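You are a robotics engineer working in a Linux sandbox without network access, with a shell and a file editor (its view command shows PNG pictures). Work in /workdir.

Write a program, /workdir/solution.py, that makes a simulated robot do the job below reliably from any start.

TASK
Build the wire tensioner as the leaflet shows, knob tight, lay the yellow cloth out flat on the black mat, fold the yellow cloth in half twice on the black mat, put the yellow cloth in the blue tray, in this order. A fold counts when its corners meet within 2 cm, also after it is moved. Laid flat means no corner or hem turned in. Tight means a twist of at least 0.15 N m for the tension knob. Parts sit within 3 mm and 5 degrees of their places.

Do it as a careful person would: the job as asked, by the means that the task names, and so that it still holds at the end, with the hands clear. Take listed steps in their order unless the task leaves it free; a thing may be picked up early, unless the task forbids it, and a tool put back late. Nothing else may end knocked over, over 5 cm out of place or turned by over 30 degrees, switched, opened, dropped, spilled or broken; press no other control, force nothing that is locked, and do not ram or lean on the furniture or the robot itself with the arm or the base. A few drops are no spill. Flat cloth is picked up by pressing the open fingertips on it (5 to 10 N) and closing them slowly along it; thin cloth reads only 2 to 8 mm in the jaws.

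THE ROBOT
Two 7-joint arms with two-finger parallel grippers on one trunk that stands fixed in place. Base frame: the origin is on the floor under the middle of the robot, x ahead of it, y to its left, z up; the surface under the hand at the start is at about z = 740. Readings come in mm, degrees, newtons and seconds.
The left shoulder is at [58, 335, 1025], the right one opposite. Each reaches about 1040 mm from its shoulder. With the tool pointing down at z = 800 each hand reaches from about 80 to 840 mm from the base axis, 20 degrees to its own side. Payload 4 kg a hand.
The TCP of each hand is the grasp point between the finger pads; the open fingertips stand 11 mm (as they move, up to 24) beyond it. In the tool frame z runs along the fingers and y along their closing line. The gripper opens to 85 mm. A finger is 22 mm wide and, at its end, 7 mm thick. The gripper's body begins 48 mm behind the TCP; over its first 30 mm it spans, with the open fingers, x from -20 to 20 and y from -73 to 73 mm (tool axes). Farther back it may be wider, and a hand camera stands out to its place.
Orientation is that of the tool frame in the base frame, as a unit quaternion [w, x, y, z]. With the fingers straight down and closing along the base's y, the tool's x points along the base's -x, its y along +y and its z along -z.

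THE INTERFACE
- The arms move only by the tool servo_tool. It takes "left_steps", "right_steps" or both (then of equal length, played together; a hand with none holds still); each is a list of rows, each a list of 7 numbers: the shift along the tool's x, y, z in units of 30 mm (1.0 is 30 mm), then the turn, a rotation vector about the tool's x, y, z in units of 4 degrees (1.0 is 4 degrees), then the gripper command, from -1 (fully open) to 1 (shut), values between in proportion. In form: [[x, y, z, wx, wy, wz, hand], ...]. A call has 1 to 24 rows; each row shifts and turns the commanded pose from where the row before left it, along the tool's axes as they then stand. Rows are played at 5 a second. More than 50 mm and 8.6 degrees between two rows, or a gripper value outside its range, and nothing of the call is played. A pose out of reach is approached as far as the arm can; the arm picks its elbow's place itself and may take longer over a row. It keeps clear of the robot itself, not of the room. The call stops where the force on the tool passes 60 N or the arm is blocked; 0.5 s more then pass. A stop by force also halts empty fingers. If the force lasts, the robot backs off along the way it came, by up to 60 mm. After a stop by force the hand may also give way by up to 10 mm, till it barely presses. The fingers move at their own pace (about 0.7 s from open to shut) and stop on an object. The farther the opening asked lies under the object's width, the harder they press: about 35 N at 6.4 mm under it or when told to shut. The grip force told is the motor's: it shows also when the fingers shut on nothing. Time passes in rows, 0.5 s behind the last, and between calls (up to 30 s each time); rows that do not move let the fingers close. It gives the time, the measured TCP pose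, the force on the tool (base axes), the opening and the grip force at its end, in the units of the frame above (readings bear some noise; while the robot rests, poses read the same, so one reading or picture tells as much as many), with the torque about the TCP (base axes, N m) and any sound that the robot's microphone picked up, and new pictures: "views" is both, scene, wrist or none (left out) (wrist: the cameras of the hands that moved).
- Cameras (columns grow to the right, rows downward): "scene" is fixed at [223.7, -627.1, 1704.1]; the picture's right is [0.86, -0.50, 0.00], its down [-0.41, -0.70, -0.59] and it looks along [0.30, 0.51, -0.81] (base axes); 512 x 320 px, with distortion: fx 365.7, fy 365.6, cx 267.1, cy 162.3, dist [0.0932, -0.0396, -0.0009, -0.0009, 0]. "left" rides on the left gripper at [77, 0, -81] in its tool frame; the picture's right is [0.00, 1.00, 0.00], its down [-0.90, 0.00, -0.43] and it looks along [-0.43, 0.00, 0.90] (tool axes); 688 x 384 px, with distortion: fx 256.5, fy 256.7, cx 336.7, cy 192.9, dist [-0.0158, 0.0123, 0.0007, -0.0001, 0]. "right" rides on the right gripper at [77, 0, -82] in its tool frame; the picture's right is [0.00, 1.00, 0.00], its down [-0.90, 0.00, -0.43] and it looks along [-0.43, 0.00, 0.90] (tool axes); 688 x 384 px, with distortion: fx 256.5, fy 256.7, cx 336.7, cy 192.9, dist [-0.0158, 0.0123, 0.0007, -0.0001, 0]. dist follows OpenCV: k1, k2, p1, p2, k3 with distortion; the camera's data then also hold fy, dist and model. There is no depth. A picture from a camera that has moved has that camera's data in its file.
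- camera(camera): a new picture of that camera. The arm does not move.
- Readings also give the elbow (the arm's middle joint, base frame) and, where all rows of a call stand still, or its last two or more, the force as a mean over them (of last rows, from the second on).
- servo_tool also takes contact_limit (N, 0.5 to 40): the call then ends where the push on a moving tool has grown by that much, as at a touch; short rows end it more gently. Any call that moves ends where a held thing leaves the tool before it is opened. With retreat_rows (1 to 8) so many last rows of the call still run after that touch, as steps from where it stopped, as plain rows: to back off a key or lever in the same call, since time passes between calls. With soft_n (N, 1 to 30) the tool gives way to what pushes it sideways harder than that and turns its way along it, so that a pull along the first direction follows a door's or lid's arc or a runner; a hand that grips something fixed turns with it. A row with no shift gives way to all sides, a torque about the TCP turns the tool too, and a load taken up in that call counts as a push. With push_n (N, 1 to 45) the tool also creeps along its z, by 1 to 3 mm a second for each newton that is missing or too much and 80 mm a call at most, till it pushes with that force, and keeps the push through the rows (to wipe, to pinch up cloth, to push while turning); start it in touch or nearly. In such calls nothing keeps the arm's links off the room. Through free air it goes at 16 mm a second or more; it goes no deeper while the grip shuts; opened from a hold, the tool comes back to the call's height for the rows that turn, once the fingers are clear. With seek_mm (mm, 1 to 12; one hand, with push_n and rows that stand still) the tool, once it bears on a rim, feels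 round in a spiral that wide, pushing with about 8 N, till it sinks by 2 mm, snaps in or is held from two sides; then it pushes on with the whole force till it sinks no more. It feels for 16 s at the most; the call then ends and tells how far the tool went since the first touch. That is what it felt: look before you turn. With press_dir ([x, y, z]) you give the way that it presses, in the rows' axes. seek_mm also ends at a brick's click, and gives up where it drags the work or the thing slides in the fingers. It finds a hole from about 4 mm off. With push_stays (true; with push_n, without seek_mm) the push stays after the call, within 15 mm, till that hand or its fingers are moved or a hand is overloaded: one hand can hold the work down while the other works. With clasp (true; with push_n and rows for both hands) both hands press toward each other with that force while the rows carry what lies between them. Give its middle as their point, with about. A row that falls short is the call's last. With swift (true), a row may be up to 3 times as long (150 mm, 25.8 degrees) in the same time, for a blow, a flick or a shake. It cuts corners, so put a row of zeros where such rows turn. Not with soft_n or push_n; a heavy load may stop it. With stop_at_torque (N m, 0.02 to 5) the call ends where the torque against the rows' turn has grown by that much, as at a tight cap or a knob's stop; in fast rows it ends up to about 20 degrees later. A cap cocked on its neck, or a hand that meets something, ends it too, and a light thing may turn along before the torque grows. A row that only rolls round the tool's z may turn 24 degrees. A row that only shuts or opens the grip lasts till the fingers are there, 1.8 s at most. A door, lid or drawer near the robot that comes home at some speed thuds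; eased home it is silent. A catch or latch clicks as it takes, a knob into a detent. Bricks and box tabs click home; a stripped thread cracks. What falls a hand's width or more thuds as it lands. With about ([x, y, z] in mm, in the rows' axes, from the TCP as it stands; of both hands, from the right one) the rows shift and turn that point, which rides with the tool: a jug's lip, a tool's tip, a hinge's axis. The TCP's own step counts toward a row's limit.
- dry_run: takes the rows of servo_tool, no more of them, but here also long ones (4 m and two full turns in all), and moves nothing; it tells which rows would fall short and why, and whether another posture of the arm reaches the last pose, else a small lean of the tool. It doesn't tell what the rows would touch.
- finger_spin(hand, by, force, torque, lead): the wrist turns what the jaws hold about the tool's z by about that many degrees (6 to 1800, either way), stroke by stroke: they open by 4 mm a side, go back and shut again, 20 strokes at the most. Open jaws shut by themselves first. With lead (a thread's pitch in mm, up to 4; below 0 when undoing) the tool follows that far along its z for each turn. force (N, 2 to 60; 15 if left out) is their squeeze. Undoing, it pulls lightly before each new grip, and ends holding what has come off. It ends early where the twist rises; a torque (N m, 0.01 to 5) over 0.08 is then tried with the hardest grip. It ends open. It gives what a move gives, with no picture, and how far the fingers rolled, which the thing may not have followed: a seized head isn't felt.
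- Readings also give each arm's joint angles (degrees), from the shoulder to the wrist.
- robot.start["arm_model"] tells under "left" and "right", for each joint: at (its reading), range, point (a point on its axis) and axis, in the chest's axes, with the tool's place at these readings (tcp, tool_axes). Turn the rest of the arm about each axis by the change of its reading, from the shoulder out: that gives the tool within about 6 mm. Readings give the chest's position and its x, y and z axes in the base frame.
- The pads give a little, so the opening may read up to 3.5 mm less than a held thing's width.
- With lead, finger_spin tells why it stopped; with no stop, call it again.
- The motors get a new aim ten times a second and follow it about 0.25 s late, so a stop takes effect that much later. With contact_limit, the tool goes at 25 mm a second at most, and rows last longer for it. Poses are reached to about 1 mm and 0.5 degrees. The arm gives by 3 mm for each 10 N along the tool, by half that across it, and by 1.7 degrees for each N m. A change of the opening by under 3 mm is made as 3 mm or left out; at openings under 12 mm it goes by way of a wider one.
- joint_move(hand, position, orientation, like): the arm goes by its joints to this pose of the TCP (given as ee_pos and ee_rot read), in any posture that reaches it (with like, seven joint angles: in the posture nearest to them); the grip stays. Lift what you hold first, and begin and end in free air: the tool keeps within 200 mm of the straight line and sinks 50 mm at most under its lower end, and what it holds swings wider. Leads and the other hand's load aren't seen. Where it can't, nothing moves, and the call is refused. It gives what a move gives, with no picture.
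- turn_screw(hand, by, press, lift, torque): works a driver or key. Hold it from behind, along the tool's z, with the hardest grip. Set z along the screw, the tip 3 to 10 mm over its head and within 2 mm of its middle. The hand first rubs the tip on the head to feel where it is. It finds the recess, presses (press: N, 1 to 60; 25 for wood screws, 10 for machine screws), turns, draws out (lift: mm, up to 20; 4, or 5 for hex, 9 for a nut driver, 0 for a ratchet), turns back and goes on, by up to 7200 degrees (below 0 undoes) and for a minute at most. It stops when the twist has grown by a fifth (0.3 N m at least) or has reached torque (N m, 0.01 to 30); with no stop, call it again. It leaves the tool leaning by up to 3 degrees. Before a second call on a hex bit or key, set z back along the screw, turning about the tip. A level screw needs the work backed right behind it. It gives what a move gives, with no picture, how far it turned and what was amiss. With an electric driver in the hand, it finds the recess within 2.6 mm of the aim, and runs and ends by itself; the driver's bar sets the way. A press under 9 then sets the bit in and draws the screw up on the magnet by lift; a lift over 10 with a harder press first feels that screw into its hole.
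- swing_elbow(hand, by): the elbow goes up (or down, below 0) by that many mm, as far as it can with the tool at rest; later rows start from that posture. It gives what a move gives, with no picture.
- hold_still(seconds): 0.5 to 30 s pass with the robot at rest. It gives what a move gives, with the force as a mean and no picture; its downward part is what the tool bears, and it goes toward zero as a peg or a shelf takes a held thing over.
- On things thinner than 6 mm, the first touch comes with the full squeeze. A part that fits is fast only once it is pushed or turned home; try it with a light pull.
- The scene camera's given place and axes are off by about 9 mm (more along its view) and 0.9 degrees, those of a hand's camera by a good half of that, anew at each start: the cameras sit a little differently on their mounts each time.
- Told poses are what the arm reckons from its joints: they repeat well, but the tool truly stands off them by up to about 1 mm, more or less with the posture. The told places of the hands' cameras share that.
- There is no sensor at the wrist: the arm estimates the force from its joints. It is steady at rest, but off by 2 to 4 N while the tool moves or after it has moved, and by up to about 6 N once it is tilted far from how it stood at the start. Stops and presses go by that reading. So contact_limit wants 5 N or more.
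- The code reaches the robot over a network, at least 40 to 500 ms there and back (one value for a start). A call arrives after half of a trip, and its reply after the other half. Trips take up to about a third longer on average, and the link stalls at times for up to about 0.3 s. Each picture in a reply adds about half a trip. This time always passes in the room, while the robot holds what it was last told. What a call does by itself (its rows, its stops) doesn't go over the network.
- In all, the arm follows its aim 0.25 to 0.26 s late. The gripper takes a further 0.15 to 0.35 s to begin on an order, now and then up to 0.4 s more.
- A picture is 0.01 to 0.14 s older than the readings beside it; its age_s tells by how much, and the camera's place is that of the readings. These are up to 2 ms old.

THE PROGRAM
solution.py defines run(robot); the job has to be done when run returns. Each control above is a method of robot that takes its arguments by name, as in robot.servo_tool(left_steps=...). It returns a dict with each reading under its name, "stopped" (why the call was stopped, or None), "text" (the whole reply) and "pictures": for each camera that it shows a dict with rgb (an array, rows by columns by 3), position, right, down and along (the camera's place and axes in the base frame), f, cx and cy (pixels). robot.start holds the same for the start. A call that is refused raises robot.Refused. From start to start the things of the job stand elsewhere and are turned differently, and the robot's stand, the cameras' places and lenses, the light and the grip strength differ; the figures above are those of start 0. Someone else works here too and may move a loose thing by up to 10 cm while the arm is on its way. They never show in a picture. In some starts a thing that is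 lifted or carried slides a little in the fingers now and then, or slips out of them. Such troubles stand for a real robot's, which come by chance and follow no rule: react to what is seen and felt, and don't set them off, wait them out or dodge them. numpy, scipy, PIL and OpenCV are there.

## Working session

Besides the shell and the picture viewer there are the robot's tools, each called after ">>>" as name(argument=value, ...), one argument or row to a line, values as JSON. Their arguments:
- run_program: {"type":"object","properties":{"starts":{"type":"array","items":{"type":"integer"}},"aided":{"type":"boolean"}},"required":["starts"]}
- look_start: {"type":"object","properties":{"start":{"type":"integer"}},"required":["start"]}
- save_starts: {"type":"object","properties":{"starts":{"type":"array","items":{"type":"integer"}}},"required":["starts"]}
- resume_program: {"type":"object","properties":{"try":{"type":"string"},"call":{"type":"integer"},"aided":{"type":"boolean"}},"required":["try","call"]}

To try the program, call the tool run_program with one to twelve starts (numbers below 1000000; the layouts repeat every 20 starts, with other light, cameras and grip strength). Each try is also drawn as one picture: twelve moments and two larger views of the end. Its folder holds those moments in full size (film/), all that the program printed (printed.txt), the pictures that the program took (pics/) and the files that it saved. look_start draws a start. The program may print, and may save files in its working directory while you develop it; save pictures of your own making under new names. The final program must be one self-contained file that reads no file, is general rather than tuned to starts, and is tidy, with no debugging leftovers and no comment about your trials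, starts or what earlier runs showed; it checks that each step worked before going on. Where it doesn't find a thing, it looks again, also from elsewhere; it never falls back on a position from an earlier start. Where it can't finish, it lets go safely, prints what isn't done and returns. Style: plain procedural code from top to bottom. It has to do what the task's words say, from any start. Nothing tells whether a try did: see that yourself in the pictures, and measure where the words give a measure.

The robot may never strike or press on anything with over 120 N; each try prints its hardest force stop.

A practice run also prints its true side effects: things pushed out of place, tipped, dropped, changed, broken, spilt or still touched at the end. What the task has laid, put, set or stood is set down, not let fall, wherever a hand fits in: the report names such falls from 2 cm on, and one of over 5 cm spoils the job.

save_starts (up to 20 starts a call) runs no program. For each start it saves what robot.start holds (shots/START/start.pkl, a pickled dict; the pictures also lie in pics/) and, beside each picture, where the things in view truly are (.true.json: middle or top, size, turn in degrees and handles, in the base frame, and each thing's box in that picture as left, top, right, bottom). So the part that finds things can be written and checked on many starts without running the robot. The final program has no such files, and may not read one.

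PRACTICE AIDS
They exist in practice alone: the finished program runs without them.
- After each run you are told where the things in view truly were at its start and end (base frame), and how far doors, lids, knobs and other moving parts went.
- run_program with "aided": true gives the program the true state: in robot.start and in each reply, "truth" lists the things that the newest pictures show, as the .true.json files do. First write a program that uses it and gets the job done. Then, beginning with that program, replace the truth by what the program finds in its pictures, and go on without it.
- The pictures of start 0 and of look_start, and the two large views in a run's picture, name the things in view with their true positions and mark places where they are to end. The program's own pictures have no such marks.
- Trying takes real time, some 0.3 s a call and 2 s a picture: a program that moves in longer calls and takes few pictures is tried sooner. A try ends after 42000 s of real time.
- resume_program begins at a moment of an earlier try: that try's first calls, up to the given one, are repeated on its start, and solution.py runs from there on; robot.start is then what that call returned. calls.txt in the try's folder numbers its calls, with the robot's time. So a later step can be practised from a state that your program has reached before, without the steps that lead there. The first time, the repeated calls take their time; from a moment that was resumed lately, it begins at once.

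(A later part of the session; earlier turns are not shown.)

```bash
cd /workdir/dev; cat p3_parts.py p4_tensioner.py
```

```text
# ---------------------------------------------------------------- seeing the tensioner's parts

PARTS = {
    "pressure disc": {"radius": 19.0, "height": 8.0, "hole": 4.5, "squeeze": 38.0},
    "felt pad": {"radius": 17.0, "height": 10.0, "hole": 4.2, "squeeze": 7.0},
    "buffer sleeve": {"radius": 11.0, "height": 22.0, "hole": 4.3, "squeeze": 5.0},
    "thrust collar": {"radius": 13.0, "height": 9.0, "hole": 4.5, "squeeze": 26.0},
    "tension knob": {"radius": 16.5, "height": 16.0, "hole": 3.8, "squeeze": 33.0},
}
LEAFLET_ORDER = ["pressure disc", "felt pad", "felt pad", "pressure disc", "buffer sleeve", "thrust collar"]
KNOB = "tension knob"
HOLE_RADIUS = 4.7
PLATE_SIDES = np.array([100.0, 80.0])
PLATE_HEIGHT, HUB_HEIGHT, STUD_HEIGHT = 12.0, 22.0, 103.0
HUB_RADIUS, STUD_RADIUS = 22.0, 3.7
PALM_ROOM = 46.0
THREAD_START, THREAD_PITCH = 6.6, 1.25


def edge_field(rgb, valid, sigma):
    """Each pixel's edge as a complex number: twice the edge's bearing, and a length near 1 for any clear edge."""
    tones = blur(np.log(rgb + 12), sigma)
    down, across = np.gradient(tones, axis=(0, 1))
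    field = ((down + 1j * across) ** 2).sum(-1)
    return field / (np.abs(field) + 0.002) * ndimage.binary_erosion(valid, iterations=2)


def ring_response(field, radius):
    """How fully a circle of this radius, round each pixel, runs along edges."""
    span = np.arange(-int(radius) - 3, int(radius) + 4)
    offset = span[:, None] + 1j * span[None, :]
    weight = np.exp(-0.5 * ((np.abs(offset) - radius) / 0.8) ** 2)
    kernel = weight / weight.sum() * np.exp(2j * np.angle(offset))
    return sum(cv2.filter2D(np.float32(part(field)), -1, np.float32(part(kernel))) for part in (np.real, np.imag))


def kind_by_colour(colour, wood):
    """The parts that can have this colour, judged against the wooden top in the same light."""
    red, green, blue = np.log((colour + 4) / (wood + 4))
    warmth, yellowness = red - green, green - blue
    if warmth > 0.3:
        return ["buffer sleeve"]
    if yellowness > 0.0 and green > -0.3:
        return ["thrust collar"]
    if green > 0.2:
        return ["felt pad", "thrust collar", "pressure disc"] if yellowness > -0.26 else ["pressure disc", "felt pad"]
    if warmth > -0.1:
        return []
    return ["tension knob", "pressure disc"] if green > -0.3 else ["tension knob"]


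def wood_colour(rgb, valid):
    warm = valid & (np.log((rgb[..., 0] + 4) / (rgb[..., 2] + 4)) > 0.4)
    if warm.sum() > 1500:
        world["wood"] = np.median(rgb[warm], axis=0)
    return world["wood"]


def is_paper(rgb):
    return rgb[..., 2] > 1.9 * world["wood"][2]


def printed(picture, xy, radius):
    """Whether what is seen at this place is a drawing on the leaflet: it has paper round it."""
    ring = project(picture, with_z(xy[:2] + radius * heading(np.arange(0, 360, 5)).T, world["table"]))
    valid = sample(clear_of_fingers(picture), ring) > 0.99
    return (is_paper(sample(picture["rgb"], ring)) & valid).sum() > 0.45 * valid.sum()


def fit_circle(picture, centre, radius, play, radius_play, normal=(0.0, 0.0, 1.0)):
    """The circle near a given one that runs best along edges in the picture: its centre, its radius and how well (0 to 1)."""
    first = unit(np.cross([0.0, 1.0, 0.0], normal))
    plane = np.array([first, np.cross(normal, first)])
    spokes = heading(np.arange(0, 360, 5)).T
    span = min(1.5 * play + radius_play + 1, radius - 0.5)
    radii = radius + np.arange(-span, 1.5 * play + radius_play + 1, 0.1)
    pixels = project(picture, centre + (spokes @ plane)[:, None] * radii[None, :, None])
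    tones = sample(np.log(picture["rgb"].astype(np.float32) + 12), pixels)
    edges = np.linalg.norm(ndimage.gaussian_filter1d(tones, 3, axis=1, order=1, mode="nearest"), axis=-1)
    edges /= edges.max(1, keepdims=True) + 0.002
    best, coarse = np.array([0.0, 0.0, radius]), 0.5
    for reach, stride in (([play, play, radius_play], coarse), ([coarse, coarse, min(coarse, radius_play)], 0.1)):
        grid = np.meshgrid(*[b + np.arange(-r, r + stride / 2, stride) for b, r in zip(best, reach)])
        tries = np.stack(grid, -1).reshape(-1, 3)
        along = tries[:, :2] @ spokes.T
        hits = along + np.sqrt(np.maximum(tries[:, 2:] ** 2 - (tries[:, :2] ** 2).sum(1)[:, None] + along ** 2, 0))
        index = np.clip(np.round((hits - radii[0]) / 0.1).astype(int), 0, len(radii) - 1)
        scores = edges[np.arange(len(spokes)), index].mean(1)
        best = tries[scores.argmax()]
    return centre + best[:2] @ plane, best[2], float(scores.max())


def surface_under(xy):
    return world["mat_z"] if within_rectangle(xy, world["mat"]) > 0 else world["table"]


def on_plate(xy):
    return world["foot"] is not None and within_rectangle(xy, world["foot"]) > 0


def parts_in(picture, centre, half):
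    """The parts that lie flat near a place in this picture, the clearest first."""
    found = []
    for kind, shape in PARTS.items():
        rgb, valid, origin = top_view(picture, centre, half, world["table"] + shape["height"])
        field = edge_field(rgb, valid, 0.8)
        rim, hole = ring_response(field, shape["radius"]), ring_response(field, HOLE_RADIUS)
        score = 0.6 * rim + 0.4 * hole
        wood = wood_colour(rgb, valid)
        for spot in np.argwhere((score > 0.62) & (hole > 0.5) & (score == ndimage.maximum_filter(score, 15))):
            face = spot + (shape["radius"] + HOLE_RADIUS) / 2 * heading(np.arange(0, 360, 15)).T
            kinds = kind_by_colour(np.median(sample(rgb, face[:, ::-1]), axis=0), wood)
            if kind in kinds and not printed(picture, origin + spot, 42):
                top = with_z(origin + spot, surface_under(origin + spot) + shape["height"])
                raised = on_level(picture, project(picture, top), top[2] + PLATE_HEIGHT)[0]
                top = raised if on_plate(raised) else top
                top, radius, _ = fit_circle(picture, top, shape["radius"], 2.0, 2.5)
                doubt = 0.15 * abs(radius - shape["radius"]) + 0.04 * kinds.index(kind)
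                found.append({"kind": kind, "top": top, "radius": radius, "score": float(score[tuple(spot)]) - doubt})
    return distinct(found)


def distinct(parts):
    kept = []
    for part in sorted(parts, key=lambda part: -part["score"]):
        if all(distance(part["top"], other["top"]) > 20 for other in kept):
            kept.append(part)
    return kept


def green_in(picture, centre, half):
    """Where a top view at the height of the foot's plate is green, and the place of its first pixel."""
    rgb, valid, origin = top_view(picture, centre, half, world["table"] + PLATE_HEIGHT)
    red, green, blue = np.moveaxis(np.log((blur(rgb, 1.0) + 4) / (wood_colour(rgb, valid) + 4)), -1, 0)
    return opened(valid & (green - red > 0.37) & (2 * green - red - blue > 0.12), 2), origin


def foot_in(picture, centre, half):
    """The green plate of the tensioner's foot in this picture, or None. Its yaw is that of its long side."""
    green, origin = green_in(picture, centre, half)
    labels, count = ndimage.label(green)
    for label in range(1, count + 1):
        region = labels == label
        if not 4000 < region.sum() < 9500:
            continue
        plate = rectangle_of(region, origin, 1.0)
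        if plate["sides"][1] > plate["sides"][0]:
            plate.update(sides=plate["sides"][::-1], yaw=plate["yaw"] + 90)
        if np.abs(plate["sides"] - PLATE_SIDES).max() < 12 and not printed(picture, plate["middle"], 75):
            return plate
    return None


# ---------------------------------------------------------------- building the tensioner

def over_stud():
    """The TCP height at which a held part clears the stud."""
    return world["table"] + STUD_HEIGHT + 42


def remember(picture, centre, half):
    """Update the lists of loose parts and the foot's place from a picture."""
    world["foot"] = foot_in(picture, centre, half) or world["foot"]
    seen = parts_in(picture, centre, half)
    if world["foot"]:
        seen = [part for part in seen if distance(part["top"], world["foot"]["middle"]) > 30]
    world["parts"] = distinct(seen + world["parts"])
    return seen


def search_table(wide):
    """Look over the table beside the mat for the foot and the loose parts; if wide, over the mat and farther out too."""
    spots = [(-90, -250), (90, -250), (90, -430), (-90, -430)]
    if wide:
        spots = [(0, 100), (0, -80)] + spots[:3] + [(60, -580), (-120, -580)] + spots[3:]
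    world["parts"], tall = [], []
    arm["right"]["grip"] = -1.0
    for spot in spots:
        xy = world["mat"]["middle"] + spot
        travel("right", viewing_pose(xy, world["table"] + 330, -90, 15), over_stud() + 60, step=48, within=15)
        picture = shoot("right")
        remember(picture, xy + (0, -60), 300)
        rgb, valid, origin = top_view(picture, xy + (200, 0), 240, world["table"], 4.0)
        pale = valid & is_paper(rgb) & (rgb[..., 0] > rgb[..., 2])
        tall.append(origin + 4.0 * np.argwhere(opened(closed(pale, 3), 9))[::5])
    tall = np.vstack(tall)
    world["leaflet"] = tall[tall[:, 0] > world["mat"]["middle"][0] + 100]
    log("search", [(p["kind"], p["top"][:2].round().tolist(), round(p["score"], 2)) for p in world["parts"]], world["foot"], len(world["leaflet"]))


def room_for_hand(xy, yaw, gap, low_things, tall_things):
    """The least distance from the fingers to low things, and from the hand's body and camera to tall ones."""
    room = 40.0
    shapes = [(low_things, (0, 0), (11, gap / 2 + 9)), (tall_things, (0, 0), (22, gap / 2 + 38)),
              (tall_things, (0, 0), (42, 42)), (tall_things, (-65, 0), (35, 25))]
    for things, middle, half_sides in shapes:
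        for points, radius in things:
            if len(points):
                offsets = np.atleast_2d(points)[:, :2] - xy[:2]
                local = np.column_stack([offsets @ heading(yaw), offsets @ heading(yaw + 90)]) - middle
                beyond = np.abs(local) - half_sides
                outside = np.linalg.norm(np.maximum(beyond, 0), axis=1) + np.minimum(beyond.max(1), 0)
                room = min(room, outside.min() - radius)
    return room


def plate_points():
    foot = world["foot"]
    along, across = heading(foot["yaw"]), heading(foot["yaw"] + 90)
    return [foot["middle"] + a * along + b * across for a in np.linspace(-50, 50, 7) for b in np.linspace(-40, 40, 6)]


def foot_obstacles():
    """The foot's plate, and its stud and the two places where its eyelet may stand."""
    middle, along = world["foot"]["middle"], heading(world["foot"]["yaw"])
    return [(plate_points(), 2)], [([middle], 8), ([middle + 42 * along, middle - 42 * along], 0)]


def picking_yaw(part, gap):
    """The yaw that leaves the most room round the hand at this part; of equally good ones, one that needs little turning."""
    low, tall = foot_obstacles()
    if on_plate(part["top"]):
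        low = [([world["foot"]["middle"]], HUB_RADIUS)]
    low += [([other["top"]], other["radius"]) for other in world["parts"] if distance(other["top"], part["top"]) > 15]
    tall.append((world["leaflet"], -25))
    target = stacking_yaw()
    return max(wrist_yaws("right", part["top"], 0.0, 10.0),
               key=lambda yaw: min(room_for_hand(part["top"], yaw, gap, low, tall), 18) - 0.02 * abs(yaw - target))


def stacking_yaw():
    """A yaw that keeps the fingers off the foot's eyelet and the camera off the leaflet."""
    foot = world["foot"]
    options = [(yaw, off) for off in (-25, 0, 25) for yaw in wrist_yaws("right", foot["middle"], foot["yaw"] + off)]
    return max(options, key=lambda o: min(room_for_hand(foot["middle"], o[0], 55, [], [(world["leaflet"], -25)]), 25)
               - 0.05 * abs(o[0] + 80) - 0.15 * abs(o[1]))[0]


def inspect_part(part, gap):
    """Look at a part from straight above. Returns it as now seen, with the yaw to take it at, or None if it is gone."""
    for _ in range(3):
        yaw = picking_yaw(part, gap)
        travel("right", viewing_pose(part["top"][:2] - 10 * heading(yaw), over_stud() + 81, yaw), over_stud())
        world["parts"] = [other for other in world["parts"] if distance(other["top"], part["top"]) > 25]
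        seen = [other for other in remember(shoot("right"), part["top"], 150) if other["kind"] == part["kind"]]
        if not seen:
            return None
        before, part = part, min(seen, key=lambda other: distance(other["top"], part["top"]))
        if distance(part["top"], before["top"]) < 15:
            return dict(part, yaw=yaw)
    return None


def holding(kind):
    """Whether the right hand presses on something as wide as this part."""
    shape = PARTS[kind]
    return -min(shape["squeeze"] - 1, 6) < arm["right"]["gap"] - 2 * shape["radius"] < 3 and arm["right"]["squeeze"] > 2


def rim_seen(picture, kind, top):
    """Whether the picture shows the rim of such a part round this point."""
    found, _, quality = fit_circle(picture, top, PARTS[kind]["radius"], 2.0, 0.0)
    log("rim", kind, found - top, quality)
    return quality > 0.52


def take_part(part, gap):
    """Grip a part low down by its rim and lift it. Returns where its top's middle lies in the tool frame, or None."""
    shape = PARTS[part["kind"]]
    floor = part["top"][2] - shape["height"]
    grasp = pose_at(part["top"], floor + 1.5 + tip_reach(2 * shape["radius"] - 2), part["yaw"])
    travel("right", pose_at(grasp, grasp[2] + shape["height"] + 6, grasp[3]), over_stud(), within=1.5)
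    held = None
    if rim_seen(shoot("right"), part["kind"], part["top"]):
        lower("right", grasp, 5, 9)
        if arm["right"]["pose"][2] < grasp[2] + 2.5:
            set_jaws({"right": 2 * shape["radius"] - shape["squeeze"]})
            pose = arm["right"]["pose"]
            log("gripped", part["kind"], arm["right"]["gap"], arm["right"]["squeeze"], pose - grasp, arm["right"]["force"])
            held = axes_of(pose).T @ (part["top"] - pose[:3]) * [1, 0, 1]
    if held is not None and holding(part["kind"]):
        go("right", at_height("right", grasp[2] + 12), step=12, within=8)
    else:
        set_jaws({"right": gap})
    go("right", at_height("right", over_stud()))
    return held if holding(part["kind"]) else None


def fetch(kind):
    """Find a part of this kind and pick it up. Returns where its top's middle lies in the tool frame."""
    gap = 2 * PARTS[kind]["radius"] + 16
    searches = 0
    for _ in range(10):
        known = [part for part in world["parts"] if part["kind"] == kind]
        if not known:
            if searches == 2:
                break
            search_table(wide=searches > 0)
            searches += 1
            continue
        arm["right"]["grip"] = grip_for(gap)
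        part = inspect_part(known[0], gap)
        held = take_part(part, gap) if part else None
        if held is not None:
            world["parts"] = [other for other in world["parts"] if distance(other["top"], part["top"]) > 15]
            return held
    raise Trouble("the %s could not be found and picked up" % kind)


def stud_in(picture):
    """Keep the stud's top and direction from a picture taken straight above it. Returns whether it was seen."""
    foot = world["foot"]
    under = [surface_under(point) for point in plate_points()]
    floor = np.mean([np.mean(under), np.max(under)])
    base, _, sure = fit_circle(picture, with_z(foot["middle"], floor + HUB_HEIGHT), HUB_RADIUS, 3.0, 0.0)
    base = base if sure > 0.5 else with_z(foot["middle"], base[2])
    fits = [fit_circle(picture, with_z(base[:2] + shift, floor + STUD_HEIGHT), STUD_RADIUS, 1.5, 0.5)
            for shift in [np.zeros(2), *(2.8 * heading(np.arange(0, 360, 60)).T)]]
    top, _, quality = max(fits, key=lambda fit: fit[2])
    log("stud", foot["middle"], base, sure, top, quality, np.ptp(under))
    world["stud"] = top
    world["axis"] = unit(top - base) if np.ptp(under) else np.array([0.0, 0.0, 1.0])
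    return quality > 0.55


def locate_stud():
    """Look at the stud from straight above. Returns the picture."""
    for attempt in range(6):
        aim, yaw = world["foot"]["middle"], stacking_yaw()
        travel("right", viewing_pose(aim - (9 - 3 * attempt) * heading(yaw), over_stud() + 81, yaw), over_stud())
        picture = shoot("right")
        foot = foot_in(picture, aim, 190)
        if foot is None:
            go("right", viewing_pose(aim - 40 * heading(yaw), world["table"] + 340, yaw, 10), within=15)
            world["foot"] = foot_in(shoot("right"), aim, 260) or world["foot"]
            continue
        world["foot"] = foot
        if distance(foot["middle"], aim) < 6 and stud_in(picture):
            return picture
    raise Trouble("the stud of the tensioner's foot was not found")


def foot_in_place(picture):
    """Whether what this picture shows of the foot's plate lies where the plate was last seen."""
    green, origin = green_in(picture, world["foot"]["middle"], 130)
    depths = within_rectangle(origin + np.argwhere(largest(green)), world["foot"])
    log("in place", len(depths), (depths < -3).sum())
    return len(depths) > 1500 and np.mean(depths < -4) < 0.02


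def held_as_seen(picture, kind, held):
    """Where the held part's underside lies in the tool frame, by where this picture shows its rim and its hole."""
    shape, axes, tcp = PARTS[kind], axes_of(picture["pose"]), picture["pose"][:3]
    bevel = tcp + axes @ (held + [0, 0, 0.9])
    rgb, valid, origin = top_view(picture, bevel, 30, bevel[2], 0.5)
    field = edge_field(rgb, np.ones_like(valid), 1.2)
    field /= np.abs(field) + 0.3
    score = ring_response(field, 2 * shape["radius"]) + ring_response(field, 2 * shape["hole"])
    shifts = (with_z(origin + 0.5 * np.moveaxis(np.indices(score.shape), 0, -1), bevel[2]) - bevel) @ axes
    score *= (np.abs(shifts[..., 0]) < 9) & (np.abs(shifts[..., 1]) < 2.5)
    shift = shifts[np.unravel_index(score.argmax(), score.shape)] * [1, 1, 0]
    log("in hand", held, shift, score.max(), arm["right"]["gap"])
    trust = 0.0 if score.max() < 0.7 else 0.5 if np.linalg.norm(shift) < 2 else 1.0
    return held + trust * shift + [0, 0, shape["height"]]


def pose_on_stud(point, depth, yaw):
    """The pose, with the tool along the stud, that puts a point of the tool frame this far down the stud's axis."""
    axis = world["axis"]
    pose = pose_at((0, 0), 0, yaw, lean_toward(-axis, np.degrees(np.arccos(min(axis[2], 1.0)))))
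    pose[:3] = world["stud"] - depth * axis - axes_of(pose) @ point
    return pose


def depth_on_stud(point):
    pose = arm["right"]["pose"]
    return float((world["stud"] - pose[:3] - axes_of(pose) @ point) @ world["axis"])


def bring_over_stud(kind, held):
    """Hold the part just over the stud. Returns the middle of its underside in the tool frame, or None if it is lost."""
    for _ in range(4):
        picture = locate_stud() if holding(kind) else None
        if not holding(kind):
            return None
        under, yaw = held_as_seen(picture, kind, held), picture["pose"][3]
        go("right", pose_on_stud(under, -14, yaw), pose_on_stud(under, -6, yaw), within=0.7)
        picture = shoot("right")
        if holding(kind) and foot_in_place(picture):
            under = (under + held_as_seen(picture, kind, held)) / 2
            go("right", pose_on_stud(under, -4, yaw), within=0.6)
            return under
    raise Trouble("the %s could not be brought over the stud" % kind)


def thread_on(kind, held, seat):
    """Slide the held part down the stud, whose top stands seat above the stack, till it rests there or the palm is near."""
    for _ in range(4):
        under = bring_over_stud(kind, held)
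        if under is None:
            return
        yaw = arm["right"]["pose"][3]
        touched = lower("right", pose_on_stud(under, min(8, seat - 1.5), yaw), 2, 6)
        log("enter", touched, depth_on_stud(under), arm["right"]["force"])
        if touched and holding(kind) and depth_on_stud(under) < 3:
            hold("right", 5, push_n=8, seek_mm=4)
            log("seek", depth_on_stud(under))
            under[:2] = (axes_of(arm["right"]["pose"]).T @ (world["stud"] - arm["right"]["pose"][:3]))[:2]
        if depth_on_stud(under) > 3 and holding(kind):
            goal = min(seat + 1.5, PALM_ROOM + under[2])
            touched = lower("right", pose_on_stud(under, goal, yaw), 5, 14)
            log("down", touched, depth_on_stud(under), seat, arm["right"]["force"])
            if depth_on_stud(under) > goal - 8 or not holding(kind):
                return
        go("right", at_height("right", over_stud()))
    raise Trouble("the %s does not go down the stud" % kind)


def on_stack(kind, seat):
    """Let go, rise and see whether such a part now lies on the stack."""
    set_jaws({"right": 2 * PARTS[kind]["radius"] + 14})
    log("opened", arm["right"]["torque"][2])
    go("right", at_height("right", over_stud()))
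    top = world["stud"] - (seat - PARTS[kind]["height"]) * world["axis"]
    for turn in (0, 180):
        yaw = wrist_yaws("right", top, arm["right"]["pose"][3] + turn, 360)[:1] or [arm["right"]["pose"][3]]
        go("right", pose_at(top, over_stud(), yaw[0]))
        if rim_seen(shoot("right"), kind, top):
            return True
    return False


def stroke_left():
    """How far the right wrist can still turn clockwise."""
    return arm["right"]["pose"][3] - middle_yaw("right", arm["right"]["pose"]) + 125


def turn_knob(angle, step, **options):
    """Turn the held knob, pressing on it so that the foot stays put. Returns whether it met a twist, and how far it went."""
    before = arm["right"]["pose"][3]
    stopped = roll("right", angle, step, push_n=10, **options)
    world["knob turned"] += before - arm["right"]["pose"][3]
    log("stroke", bool(stopped), round(before - arm["right"]["pose"][3]), round(world["knob turned"]), arm["right"]["pose"][:3], arm["right"]["force"], arm["right"]["torque"][2])
    return bool(stopped), before - arm["right"]["pose"][3]


def stack_part(kind, seat):
    """Put a part of this kind on the stud, whose top stands seat above where the part comes to rest."""
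    for _ in range(5):
        thread_on(kind, fetch(kind), seat)
        world["knob turned"] = 0.0
        if kind == KNOB and holding(kind):
            turn_knob(np.clip(stroke_left(), 24, 240), 12, stop_at_torque=0.45)
        if on_stack(kind, seat):
            return
    raise Trouble("the %s is not on the stud" % kind)


def grip_knob(seat):
    """Take the knob afresh where it now stands on the stud, the wrist wound back for a full stroke. Returns the hand's height."""
    depth = min(THREAD_START + THREAD_PITCH * world["knob turned"] / 360, seat)
    under = np.array([0.0, 0.0, tip_reach(31) + 0.5])
    yaw = middle_yaw("right", world["stud"]) + 115
    set_jaws({"right": 2 * PARTS[KNOB]["radius"] + 14})
    if yaw - arm["right"]["pose"][3] > 10:
        roll("right", arm["right"]["pose"][3] - yaw, 23)
    pose = pose_on_stud(under, depth, yaw)
    go("right", pose_at(pose, arm["right"]["pose"][2], yaw, pose[4:]), within=1.5)
    lower("right", pose, 5, 9)
    set_jaws({"right": 0})
    log("knob", arm["right"]["pose"] - pose, arm["right"]["gap"], arm["right"]["force"], arm["right"]["torque"][2])
    if not holding(KNOB):
        raise Trouble("the knob could not be gripped on the stud")
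    return arm["right"]["pose"][2]


def tighten_knob(seat):
    """Screw the knob down till it clearly resists with more than the twist asked for.

    The wrist feels that twist; where the grip is too weak to give it, the fingers slip round the knob and sink down it."""
    full_travel = 360 * (seat - THREAD_START) / THREAD_PITCH
    met, signs, level = False, 0, grip_knob(seat)
    for _ in range(90):
        near_seat = world["knob turned"] > full_travel - 300
        if world["knob turned"] > full_travel + 720:
            break
        if stroke_left() < 55:
            level = grip_knob(seat)
        if met and near_seat:
            met, went = turn_knob(24, 3, stop_at_torque=0.3)
            seated = met and went < 12
        else:
            met = turn_knob(min(stroke_left() - 25, 72 if near_seat else 240), 12, stop_at_torque=0.3 if near_seat else 0.45)[0]
            seated = False
        slipped = near_seat and arm["right"]["pose"][2] < level - 9
        if seated and not slipped:
            turn_knob(18, 2)
        if seated or slipped:
            loaded = arm["right"]["torque"][2]
            set_jaws({"right": 2 * PARTS[KNOB]["radius"] + 14})
            twist = loaded - arm["right"]["torque"][2]
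            signs += 2 if twist > 0.27 else 1 if twist > 0.18 or slipped else 0
            log("twist", twist, slipped, signs)
            if signs >= 2 and on_stack(KNOB, seat):
                log(DBG["truth"].get(KNOB), DBG["truth"].get("tensioner foot"))
                return
            level = grip_knob(seat)
    raise Trouble("the knob is not tight")


def build_tensioner():
    search_table(wide=False)
    if world["foot"] is None:
        search_table(wide=True)
    if world["foot"] is None:
        raise Trouble("the tensioner's foot was not found")
    seat = STUD_HEIGHT - HUB_HEIGHT
    for kind in LEAFLET_ORDER:
        stack_part(kind, seat)
        seat -= PARTS[kind]["height"]
    stack_part(KNOB, THREAD_START)
    tighten_knob(seat)
    park("right")
```

```bash
cd /workdir/dev; cat p5_cloth.py; cat p7_fold.py
```

```text
# ---------------------------------------------------------------- seeing the cloth

LONG_SIDE, SHORT_SIDE = 340.0, 300.0


def yellow_in(picture, centre, half, z):
    """Where a top view shows the cloth's colour, where it is valid, and the place of each of its pixels."""
    rgb, valid, origin = top_view(picture, centre, half, z)
    places = origin + np.moveaxis(np.indices(valid.shape), 0, -1)
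    red, green, blue = np.moveaxis(blur(rgb, 0.7) + 4, -1, 0)
    wood = world["wood"] + 4
    yellower = green - blue * wood[1] / wood[2]
    yellow = (yellower > 0.08 * green) & (ndimage.maximum_filter(yellower, 5) > 0.2 * green) & (green - blue > 15)
    warm = (red - blue > 0.25 * red) & (red - blue > 15) & (within_rectangle(places, world["mat"]) > 5)
    past_blur = red - blue > 0.35 * ndimage.maximum_filter(red - blue, 5)
    return (yellow | warm) & past_blur & (red > green) & valid, valid, places


def cloth_in(pictures, centre, half, height=1.0):
    """The outline of the cloth, each spot taken from the nearest camera that sees it; None if there is hardly any."""
    yellow, nearest = False, np.inf
    for picture in pictures:
        seen, valid, places = yellow_in(picture, centre, half, world["mat_z"] + height)
        away = np.where(valid, np.linalg.norm(places - picture["position"][:2], axis=-1), np.inf)
        yellow, nearest = np.where(away < nearest, seen, yellow), np.minimum(away, nearest)
    patch = largest(closed(opened(yellow, 1), 3))
    return outline_of(patch, places[0, 0]) if patch.sum() > 2500 else None


def area_of(outline):
    return cv2.contourArea(np.float32(outline))


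def outline_of(patch, origin):
    """Points a millimetre apart round a patch, anticlockwise."""
    points = max(cv2.findContours(np.uint8(patch), cv2.RETR_EXTERNAL, cv2.CHAIN_APPROX_NONE)[0], key=len)[:, 0, ::-1]
    points = ndimage.gaussian_filter1d(points + origin, 1.5, axis=0, mode="wrap")
    if cv2.contourArea(np.float32(points), oriented=True) < 0:
        points = points[::-1]
    points = np.vstack([points, points[:1]])
    run = np.append(0, np.cumsum(np.linalg.norm(np.diff(points, axis=0), axis=1)))
    return np.column_stack([np.interp(np.arange(0, run[-1], 1.0), run, points[:, k]) for k in (0, 1)])


def tips_of(outline):
    """The outline's pointed places, each with how much it looks like a corner of the cloth lying flat (0 to 1)."""
    ahead, behind = np.roll(outline, -22, 0) - outline, np.roll(outline, 22, 0) - outline
    angles = np.degrees(np.angle((behind @ [1, 1j]) / (ahead @ [1, 1j]))) % 360
    tips = []
    for index in np.flatnonzero((angles < 130) & (angles == ndimage.minimum_filter1d(angles, 45, mode="wrap"))):
        sides, middles, crooked = [], [], 0.0
        for way in (1, -1):
            points = outline.take(index + way * np.arange(5, 45), 0, mode="wrap")
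            _, spread, axes = np.linalg.svd(points - points.mean(0), full_matrices=False)
            sides.append(axes[0] * np.sign(axes[0] @ (points[-1] - points[0])))
            middles.append(points.mean(0))
            crooked += spread[1] / np.sqrt(len(points))
        angle = (bearing(sides[1]) - bearing(sides[0])) % 360
        run = np.linalg.lstsq(np.column_stack([sides[0], -sides[1]]), middles[1] - middles[0], rcond=None)[0]
        blunt = np.linalg.norm(outline - middles[0] - run[0] * sides[0], axis=1).min()
        doubt = (max(angle - 95, 0) / 15) ** 2 + (max(80 - angle, 0) / 50) ** 2 + (max(blunt - 2, 0) / 8) ** 2 + (crooked / 3) ** 2
        tips.append({"at": outline[index], "index": index, "angle": angle, "blunt": blunt, "score": 1 / (1 + doubt),
                     "inward": unit(unit(ahead[index]) + unit(behind[index]))})
    return tips


def stretch_of(outline, first, last):
    """The outline from one tip on to another."""
    return outline.take(first["index"] + np.arange((last["index"] - first["index"]) % len(outline) + 1), 0, mode="wrap")


def inward_of(stretch):
    """The direction from a stretch of outline into the cloth."""
    return heading(bearing(stretch[-1] - stretch[0]) + 90)


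def corners_of(outline):
    """The four outermost points of an outline that is taken for a rectangle: near right, far right, far left, near left."""
    angle = wrap(cv2.minAreaRect(np.float32(outline))[2], 90)
    return np.array([outline[np.argmax(outline @ heading(angle - 135 + 90 * k))] for k in range(4)])


def sides_of(outline):
    """The distances between those corners: right, far, left and near side."""
    corners = corners_of(outline)
    return np.linalg.norm(np.roll(corners, -1, 0) - corners, axis=1)


def full_sides(outline):
    """The cloth's own depth and width as it lies."""
    sides = sides_of(outline)
    return np.array((LONG_SIDE, SHORT_SIDE) if sides[0] + sides[2] > sides[1] + sides[3] else (SHORT_SIDE, LONG_SIDE))


def corners_show(outline, blunt):
    """Whether all four corners are square and no blunter than this."""
    tips = [tip for tip in tips_of(outline) if 65 < tip["angle"] < 112 and tip["blunt"] < blunt]
    return all(any(distance(tip["at"], corner) < 8 for tip in tips) for corner in corners_of(outline))


def deepest_dent(outline):
    """How far the outline draws in from the lines between its corners."""
    frame = np.float32(corners_of(outline))
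    return max(cv2.pointPolygonTest(frame, (float(x), float(y)), True) for x, y in outline[::3])


def lies_flat(outline):
    """Whether the outline is that of the whole cloth, with every corner and every hem out."""
    lacking = np.tile(full_sides(outline), 2) - sides_of(outline)
    log("flat?", lacking, corners_show(outline, 6), round(deepest_dent(outline), 1), round(area_of(outline) / LONG_SIDE / SHORT_SIDE, 3), [round(t["blunt"], 1) for t in tips_of(outline)])
    return (corners_show(outline, 7) and lacking.max() < 12 and deepest_dent(outline) < 13
            and area_of(outline) > 0.955 * LONG_SIDE * SHORT_SIDE)


def on_mat(outline):
    return within_rectangle(outline, world["mat"]).min() > -2


def look_at_mat():
    """Look down on the mat with both hands. Returns the cloth's outline, or None."""
    poses = {}
    for hand in HANDS:
        arm[hand]["grip"] = -1.0
        xy = (min(world["mat"]["middle"][0], 560), world["mat"]["middle"][1] + 10 + 100 * SIDE[hand])
        poses[hand] = viewing_pose(xy, world["table"] + 380, 90 * SIDE[hand], 10)
    if not cross_over(poses, over_stud(), step=48, within=15) or any(map(contorted, HANDS)):
        for hand in HANDS:
            park(hand)
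        cross_over(poses, over_stud(), step=48, within=15)
    return cloth_in([shoot(hand) for hand in HANDS], world["mat"]["middle"], 330)


# ---------------------------------------------------------------- folding the cloth

STRIP_TURN, SHEAR = 10.0, -5.0
FACE_DEPTH, FACE_ALONG, FACE_LEAN = 24.0, 22.0, 44.0


def finger_pose(xy, height, gap, yaw, lean, toward):
    """The pose with the inner edge of the fingertip that lies toward this side this high over a place."""
    pose = pose_at(xy, world["mat_z"] + height, yaw, lean)
    axes = axes_of(pose)
    pose[:3] -= tip_reach(gap) * axes[:, 2] + gap / 2 * axes[:, 1] * np.sign(axes[:2, 1] @ toward)
    return pose


def work_jaws(hand, pose_for, gaps, **options):
    """Take the jaws from the first of these openings through the others, the hand moving as the poses that go with them do."""
    arm[hand]["grip"] = grip_for(gaps[-1])
    rows = [row_between(pose_for(before), pose_for(gap), grip_for(gap)) for before, gap in zip(gaps, gaps[1:])]
    if note(bot.servo_tool(**{hand + "_steps": rows}, **options))["stopped"]:
        set_jaws({hand: gaps[-1]})


def take_folded_edge(hand, spot, inward, yaw, first, layers):
    """Set one fingertip on a spot of the cloth and sweep the folded edge up against it with the other. Returns whether it is held.

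    The hand leans just so much that the one finger bears the load while the other skims the mat."""
    def pose_for(gap, height=0.0):
        return finger_pose(spot, height, gap, yaw, lean_toward(inward, min(np.degrees(0.9 * layers / (gap + 7)), 10)), inward)

    arm[hand]["grip"] = grip_for(first)
    if not travel(hand, pose_for(first, 40), over_stud(), step=48):
        return False
    lower(hand, pose_for(first, 2), 5, 8)
    work_jaws(hand, pose_for, [first] * 3 + list(np.linspace(first, 0, 15)) + [0], push_n=8)
    log("edge", arm[hand]["gap"]); shoot(hand, "edge")
    return gripping([hand])


def press_on(hand, spot, yaw, lean=(0.0, 0.0)):
    """Put the shut fingers lightly on a spot of the cloth."""
    arm[hand]["grip"] = 1.0
    if travel(hand, tip_pose(hand, spot, 40, yaw, lean=lean), over_stud(), step=48):
        lower(hand, tip_pose(hand, spot, 0, yaw, lean=lean), 5, 7)


def slide_off(hands, way):
    """Open the tilted jaws, the lower fingers staying where they are, and draw them back from the cloth."""
    steps = {}
    for hand in hands:
        upward = float(np.sign(axes_of(arm[hand]["pose"])[:2, 1] @ -way))
        rows = [(upward * 4, 0, 10), (upward * 4, 0, 18), (upward * 4, 0, 26)] + [(0, 0, 26)] * 2 + [(0, -8, 26)] * 8
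        steps[hand + "_steps"] = [[0.0, y / 30, z / 30, 0.0, 0.0, 0.0, grip_for(gap)] for y, z, gap in rows]
        arm[hand]["grip"] = grip_for(26)
    note(bot.servo_tool(**steps))


def corners_to_fold(outline):
    """The flat cloth's corners, named as they will lie once its long sides run from right to left."""
    return np.roll(corners_of(outline), int(full_sides(outline)[0] == LONG_SIDE), 0)


def shear_of(corners):
    """How far the far hem lies to the left of the near one."""
    return (corners[1:3].mean(0) - corners[[0, 3]].mean(0)) @ unit(corners[2:].sum(0) - corners[:2].sum(0))


def square_up(outline):
    """Stretch the flat cloth along a diagonal till it has the slight shear with which its layers will meet. Returns its outline."""
    spring = 4.0
    for _ in range(5):
        corners = corners_to_fold(outline)
        excess = shear_of(corners) - SHEAR
        log("shear", round(shear_of(corners), 1), round(spring, 1), round(tshear(), 1), *flatness())
        if abs(excess) < 2.5:
            break
        ends = sorted(corners[[3, 1]] if excess > 0 else corners[[2, 0]], key=lambda end: -end[1])
        outward = unit(ends[0] - ends[1])
        press_and_draw({hand: end - 20 * SIDE[hand] * outward for hand, end in zip(HANDS, ends)},
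                       {hand: (0.375 * abs(excess) + spring) * SIDE[hand] * outward for hand in HANDS})
        outline = look_at_mat()
        tlog("VIEW")
        if outline is None:
            break
        spring = np.clip(spring + 0.3 * np.sign(excess) * (shear_of(corners_to_fold(outline)) - SHEAR), 1, 14)
    return outline


def first_fold(outline):
    """Pinch up the middles of the short hems and trail the doubled cloth down, its crease toward the robot."""
    corners = corners_to_fold(outline)
    middles = {"left": corners[2:].mean(0), "right": corners[:2].mean(0)}
    across = unit(middles["left"] - middles["right"])
    along = heading(bearing(across) - 90)
    pinches = {hand: dict(pinch_from(middle - 10 * SIDE[hand] * across - PINCH_GAP / 2 * along, along, 0.5),
                          yaw=90 * SIDE[hand] + bearing(along)) for hand, middle in middles.items()}
    if not pinch_up(pinches):
        return False
    _, half, _, yaws = held_pair()
    way, hanging, (mat_x, mat_y) = heading(180 + STRIP_TURN), SHORT_SIDE / 2 - 17, world["mat"]["middle"]
    right_end = min(max(mat_y - 190, world["foot"]["middle"][1] + 120), mat_y + 185 - LONG_SIDE)
    end = np.array([max(440, mat_x - 140), right_end + LONG_SIDE / 2])
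    stations = [pair_poses(end - back * way, half + 4, STRIP_TURN, height, yaws, height < 50, lean_toward(way, -tilt))
                for back, height, tilt in ((hanging + 30, hanging - 12, 12), (65, 45, 25), (30, 16, 25), (0, 5, 25))]
    if not lift_pair(end - (hanging + 100) * way, STRIP_TURN, hanging + 18, 4):
        return False
    tsee("hang")
    if not carry(stations, 22):
        return False
    slide_off(HANDS, way)
    return True


def free_corner(hand, near, outward):
    """Look from outside at this hand's end of the folded cloth. Returns its far corner, or None."""
    arm[hand]["grip"] = -1.0
    travel(hand, viewing_pose(near + 110 * outward, world["table"] + 270, bearing(outward), 45), over_stud(), step=48, within=15)
    outline = cloth_in([shoot(hand)], near, 150)
    if outline is None:
        return None
    return outline[np.argmax(outline @ (outward + heading(bearing(outward) - 90 * SIDE[hand])))]


def slide_to_corner(hand, corner, top, far, layers):
    """Put the open jaws over the hem that rises from a corner to its top, slide down it and shut them near the corner.

    Returns whether they hold so many layers."""
    inward, yaw = heading(bearing(far) - 90 * SIDE[hand]), bearing(far) + 180 * SIDE[hand]
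    foot = with_z(corner, world["mat_z"] + 3)
    hem, fingers = unit(top - foot), unit([*inward, -1 / np.tan(np.radians(FACE_LEAN))])
    closing = unit(np.cross(hem, fingers))
    axes = np.column_stack([np.cross(closing, fingers), closing, fingers])
    spot, lean = corner - LIFT[layers]["along"] * far + LIFT[layers]["under"] * inward, lean_toward(inward, FACE_LEAN)

    def on_hem(gap, depth=LIFT[layers]["entry"]):
        return pose_from(foot + 53 / hem[2] * hem - 12 * SIDE[hand] * closing + (depth - tip_reach(gap)) * fingers, axes, yaw)

    def at_corner(gap):
        return finger_pose(spot, 8, gap, yaw, lean, -inward)

    arm[hand]["grip"] = grip_for(70)
    if not (go(hand, on_hem(70, -65), on_hem(70, -30)) and go(hand, on_hem(70), step=8)):
        log("under missed", on_hem(70), arm[hand]["pose"], arm[hand]["joints"])
        return False
    tlayers("under", hand)
    work_jaws(hand, on_hem, [70, 60, 50, 40, 30, 30])
    if not go(hand, at_corner(30), step=6):
        log("slide missed", at_corner(30), arm[hand]["pose"], arm[hand]["joints"])
        return False
    tlayers("slid", hand)
    work_jaws(hand, at_corner, [30, 20, 10, 0, 0, 0])
    tlayers("shut", hand)
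    return 1.2 * layers - 0.85 < arm[hand]["gap"] < 12


def take_corner(hand, free, creased, layers):
    """Raise the end of the first crease with the other hand, so that this one can take the free corner by its faces.

    Returns whether it holds all the layers there. If not, both hands have let go."""
    other, far, lift = HANDS[hand == "left"], unit(free - creased), LIFT[layers]
    inward, yaw = heading(bearing(far) - 90 * SIDE[hand]), bearing(far) - 90 * SIDE[hand]
    spot, shift = creased + lift["inset"] * inward + lift["depth"] * far, lift["shift"] * far + 22 * inward
    raised = tip_pose(other, spot + shift, lift["height"], yaw, lean=lean_toward(far, 22) + lean_toward(inward, -20))
    if layers > 2:
        press_on(hand, free - 24 * far + 24 * inward, yaw + 270 * SIDE[hand], lean_toward(inward, 30))
        tlayers("clamp", hand)
    else:
        park(hand)
    held = take_folded_edge(other, spot, far, yaw, lift["depth"] + 22, layers)
    if layers > 2:
        tlayers("clamped", hand)
        go(hand, at_height(hand, arm[hand]["pose"][2] + 50))
    if held and carry([{other: raised}], 12) and arm[other]["gap"] > layers - 0.7:
        corner = free_corner(hand, free - 30 * far - 20 * inward, -inward)
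        tlayers("raised", None)
        if corner is not None and distance(corner, free) < 80:
            top = with_z(creased + shift + lift["depth"] * far, world["mat_z"] + lift["top"])
            if slide_to_corner(hand, corner, top, far, layers):
                return True
            slide_off([hand], -inward)
            park(hand)
    if held:
        go(other, tip_pose(other, spot - 0.5 * lift["depth"] * far, 12, yaw), step=12)
    set_jaws({other: 44})
    return False


def corner_below(near, far, way):
    """The lower layers' far corner, as the left camera sees it past the fingers that hold the upper ones."""
    yellow, _, places = yellow_in(shoot("left"), near, 50, world["mat_z"] + 2)
    points = places[largest(opened(yellow, 1) & ((places - fingertips("left")) @ way > 15) & (within_rectangle(places, world["mat"]) > -8))]
    log("below", near, len(points) and points[np.argmax(points @ (far + way))])
    return points[np.argmax(points @ (far + way))] if len(points) > 100 else near


def second_fold(outline):
    """Turn the left half of the doubled cloth over onto the right half, corner on corner. Returns whether it got there."""
    corners = corners_of(outline)
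    if not take_corner("left", corners[2], corners[3], 2):
        return False
    corner, far, span = corners[1], unit(corners[1] - corners[0]), distance(*corners[1:3]) - 40
    way, yaw = heading(bearing(far) - 90), bearing(far) + 180

    def over(back, height, lean):
        return tip_pose("left", corner - LAND[0] * far - (LAND[1] + back) * way, height, yaw, lean=lean_toward(way, lean))

    def both_over(back, height, lean, apart):
        return {"left": over(back, height, lean),
                "right": tip_pose("right", corner - (LAND[0] + apart) * far - (LAND[1] + back - 5) * way, height + 5 + 0.5 * lean,
                                  yaw - 270, lean=lean_toward(way, -20) + lean_toward(far, 9 + 0.3 * lean))}

    arc = ((0.85, 65, 25, 85), (0.68, 88, 15, 85), (0.42, 100, 5, 88), (0.22, 65, 0, 94), (0.08, 28, 0, 104))
    if not carry([both_over(share * span, *rest_of_it) for share, *rest_of_it in arc], 15, ["left"]):
        return False
    corner = corner_below(corner, far, way)
    carry([both_over(0.08 * span, *arc[-1][1:])], 8, ["left"])
    tlayers("both", "right")
    set_jaws({"right": 35})
    go("right", at_height("right", arm["right"]["pose"][2] + 60))
    park("right")
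    corner = corner_below(corner, far, way)
    tlayers("over", None)
    landed = over(0, 9, -12)
    if not carry([{"left": over(5, 20, -8)}, {"left": landed}], 10):
        return False
    place, lean = fingertips("left"), landed[4:]
    tlayers("lean", "left")
    work_jaws("left", lambda gap: finger_pose(place, 0.2 * gap, gap, yaw, lean, -way), [0, 10, 20, 30, 30])
    tlayers("opened", "left")
    go("left", *(finger_pose(place + on * way, height, 30, yaw, lean, -way) for on, height in ((20, 27), (25, 70))), step=10)
    return True


def is_folded(outline, sides, play):
    """Whether the outline is a rectangle of this depth and width, so that no layer stands out from the others."""
    if outline is None:
        return False
    excess = sides_of(outline) - np.tile(sides, 2)
    log("folded?", excess, round(area_of(outline) / np.prod(sides), 3), round(deepest_dent(outline), 1), corners_show(outline, 9))
    return np.all(np.abs(excess) < np.tile(play, 2)) and abs(area_of(outline) / np.prod(sides) - 1) < 0.14


# ---------------------------------------------------------------- putting the cloth in the tray

TRAY_SIDES, TRAY_RIM = np.array([220.0, 240.0]), 25.0


def tray_in(picture, centre, half):
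    """The blue tray's rim in this picture, or None."""
    rgb, valid, origin = top_view(picture, centre, half, world["table"] + TRAY_RIM, 2.0)
    red, _, blue = np.moveaxis(np.log(blur(rgb, 0.8) + 4), -1, 0)
    wooden = valid & (red - blue > 0.2)
    if not wooden.any():
        return None
    labels, count = ndimage.label(closed(opened(valid & (blue - red > np.median((blue - red)[wooden]) + 0.78), 1), 5))
    for label in range(1, count + 1):
        tray = rectangle_of(labels == label, origin, 2.0)
        if np.abs(np.sort(tray["sides"]) - TRAY_SIDES).max() < 25:
            return tray
    return None


def find_tray():
    """Look over the table for the blue tray, and then at it from straight above. Returns it and that picture."""
    arm["left"]["grip"] = -1.0
    for spot in ((-70, 370), (60, 480), (-140, 500), (60, 280), (0, 600)):
        xy = world["mat"]["middle"] + spot
        for _ in range(3):
            travel("left", viewing_pose(xy, world["table"] + 400, 90, 20), over_stud(), step=48, within=15)
            picture = shoot("left")
            tray = tray_in(picture, xy, 360)
            log("tray", tray)
            if tray is None:
                break
            if distance(tray["middle"], xy) < 50:
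                return tray, picture
            xy = tray["middle"]
    raise Trouble("the blue tray was not found")


def put_in_tray(outline):
    """Let the folded cloth hang from its four corners and trail it down across the tray's floor. Returns whether it got there."""
    corners = corners_of(outline)
    if not take_corner("right", corners[1], corners[0], 4):
        return False
    set_jaws({"left": 40})
    go("left", at_height("left", arm["left"]["pose"][2] + 60))
    tray, _ = find_tray()
    go("left", pose_at((320, tray["middle"][1] + 230), 1090, 90), step=48, within=15)
    start, diagonal, far = fingertips("right"), unit(corners[3] - corners[1]), bearing(corners[1] - corners[0])
    way, yaw, inward = heading(tray["yaw"] - 58), tray["yaw"] - 195, heading(tray["yaw"] + 75)
    end = tray["middle"] + 56 * heading(tray["yaw"] - 45)
    lifting = [tip_pose("right", start + on * diagonal, height, far - 180, lean=lean_toward(heading(far + 90), 42))
               for on, height in ((10, 50), (60, 150), (110, 235))]
    laying = [tip_pose("right", end - back * way, height, yaw, lean=lean_toward(inward, lean))
              for back, height, lean in ((160, 235, 55), (140, 172, 52), (70, 88, 46), (20, 30, 40), (0, 4, 37))]
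    if not (carry([{"right": pose} for pose in lifting], 15) and carry([{"right": pose} for pose in laying], 20)):
        return False
    tlayers("laid", "right")
    work_jaws("right", lambda gap: finger_pose(end, 0, gap, yaw, laying[-1][4:], -inward), [0, 8, 16, 24, 24])
    tlayers("opened", "right")
    drawn = arm["right"]["pose"] + [*(60 * heading(tray["yaw"] - 42)), 3, 0, 0, 0]
    go("right", drawn, step=6)
    tlayers("off", "right")
    park("right")
    return True


def pat_corners(outline):
    """Press the folded cloth's four corners down on each other with the shut fingers."""
    corners = corners_of(outline)
    spot = corners[1] + PAT * unit(corners[3] - corners[1])
    arm["left"]["grip"] = 1.0
    yaw = bearing(corners[1] - corners[0]) + 135
    if travel("left", tip_pose("left", spot, 45, yaw), over_stud(), step=48):
        lower("left", tip_pose("left", spot, 3, yaw), 4, 7)
        go("left", tip_pose("left", spot, 45, yaw), step=10)
```

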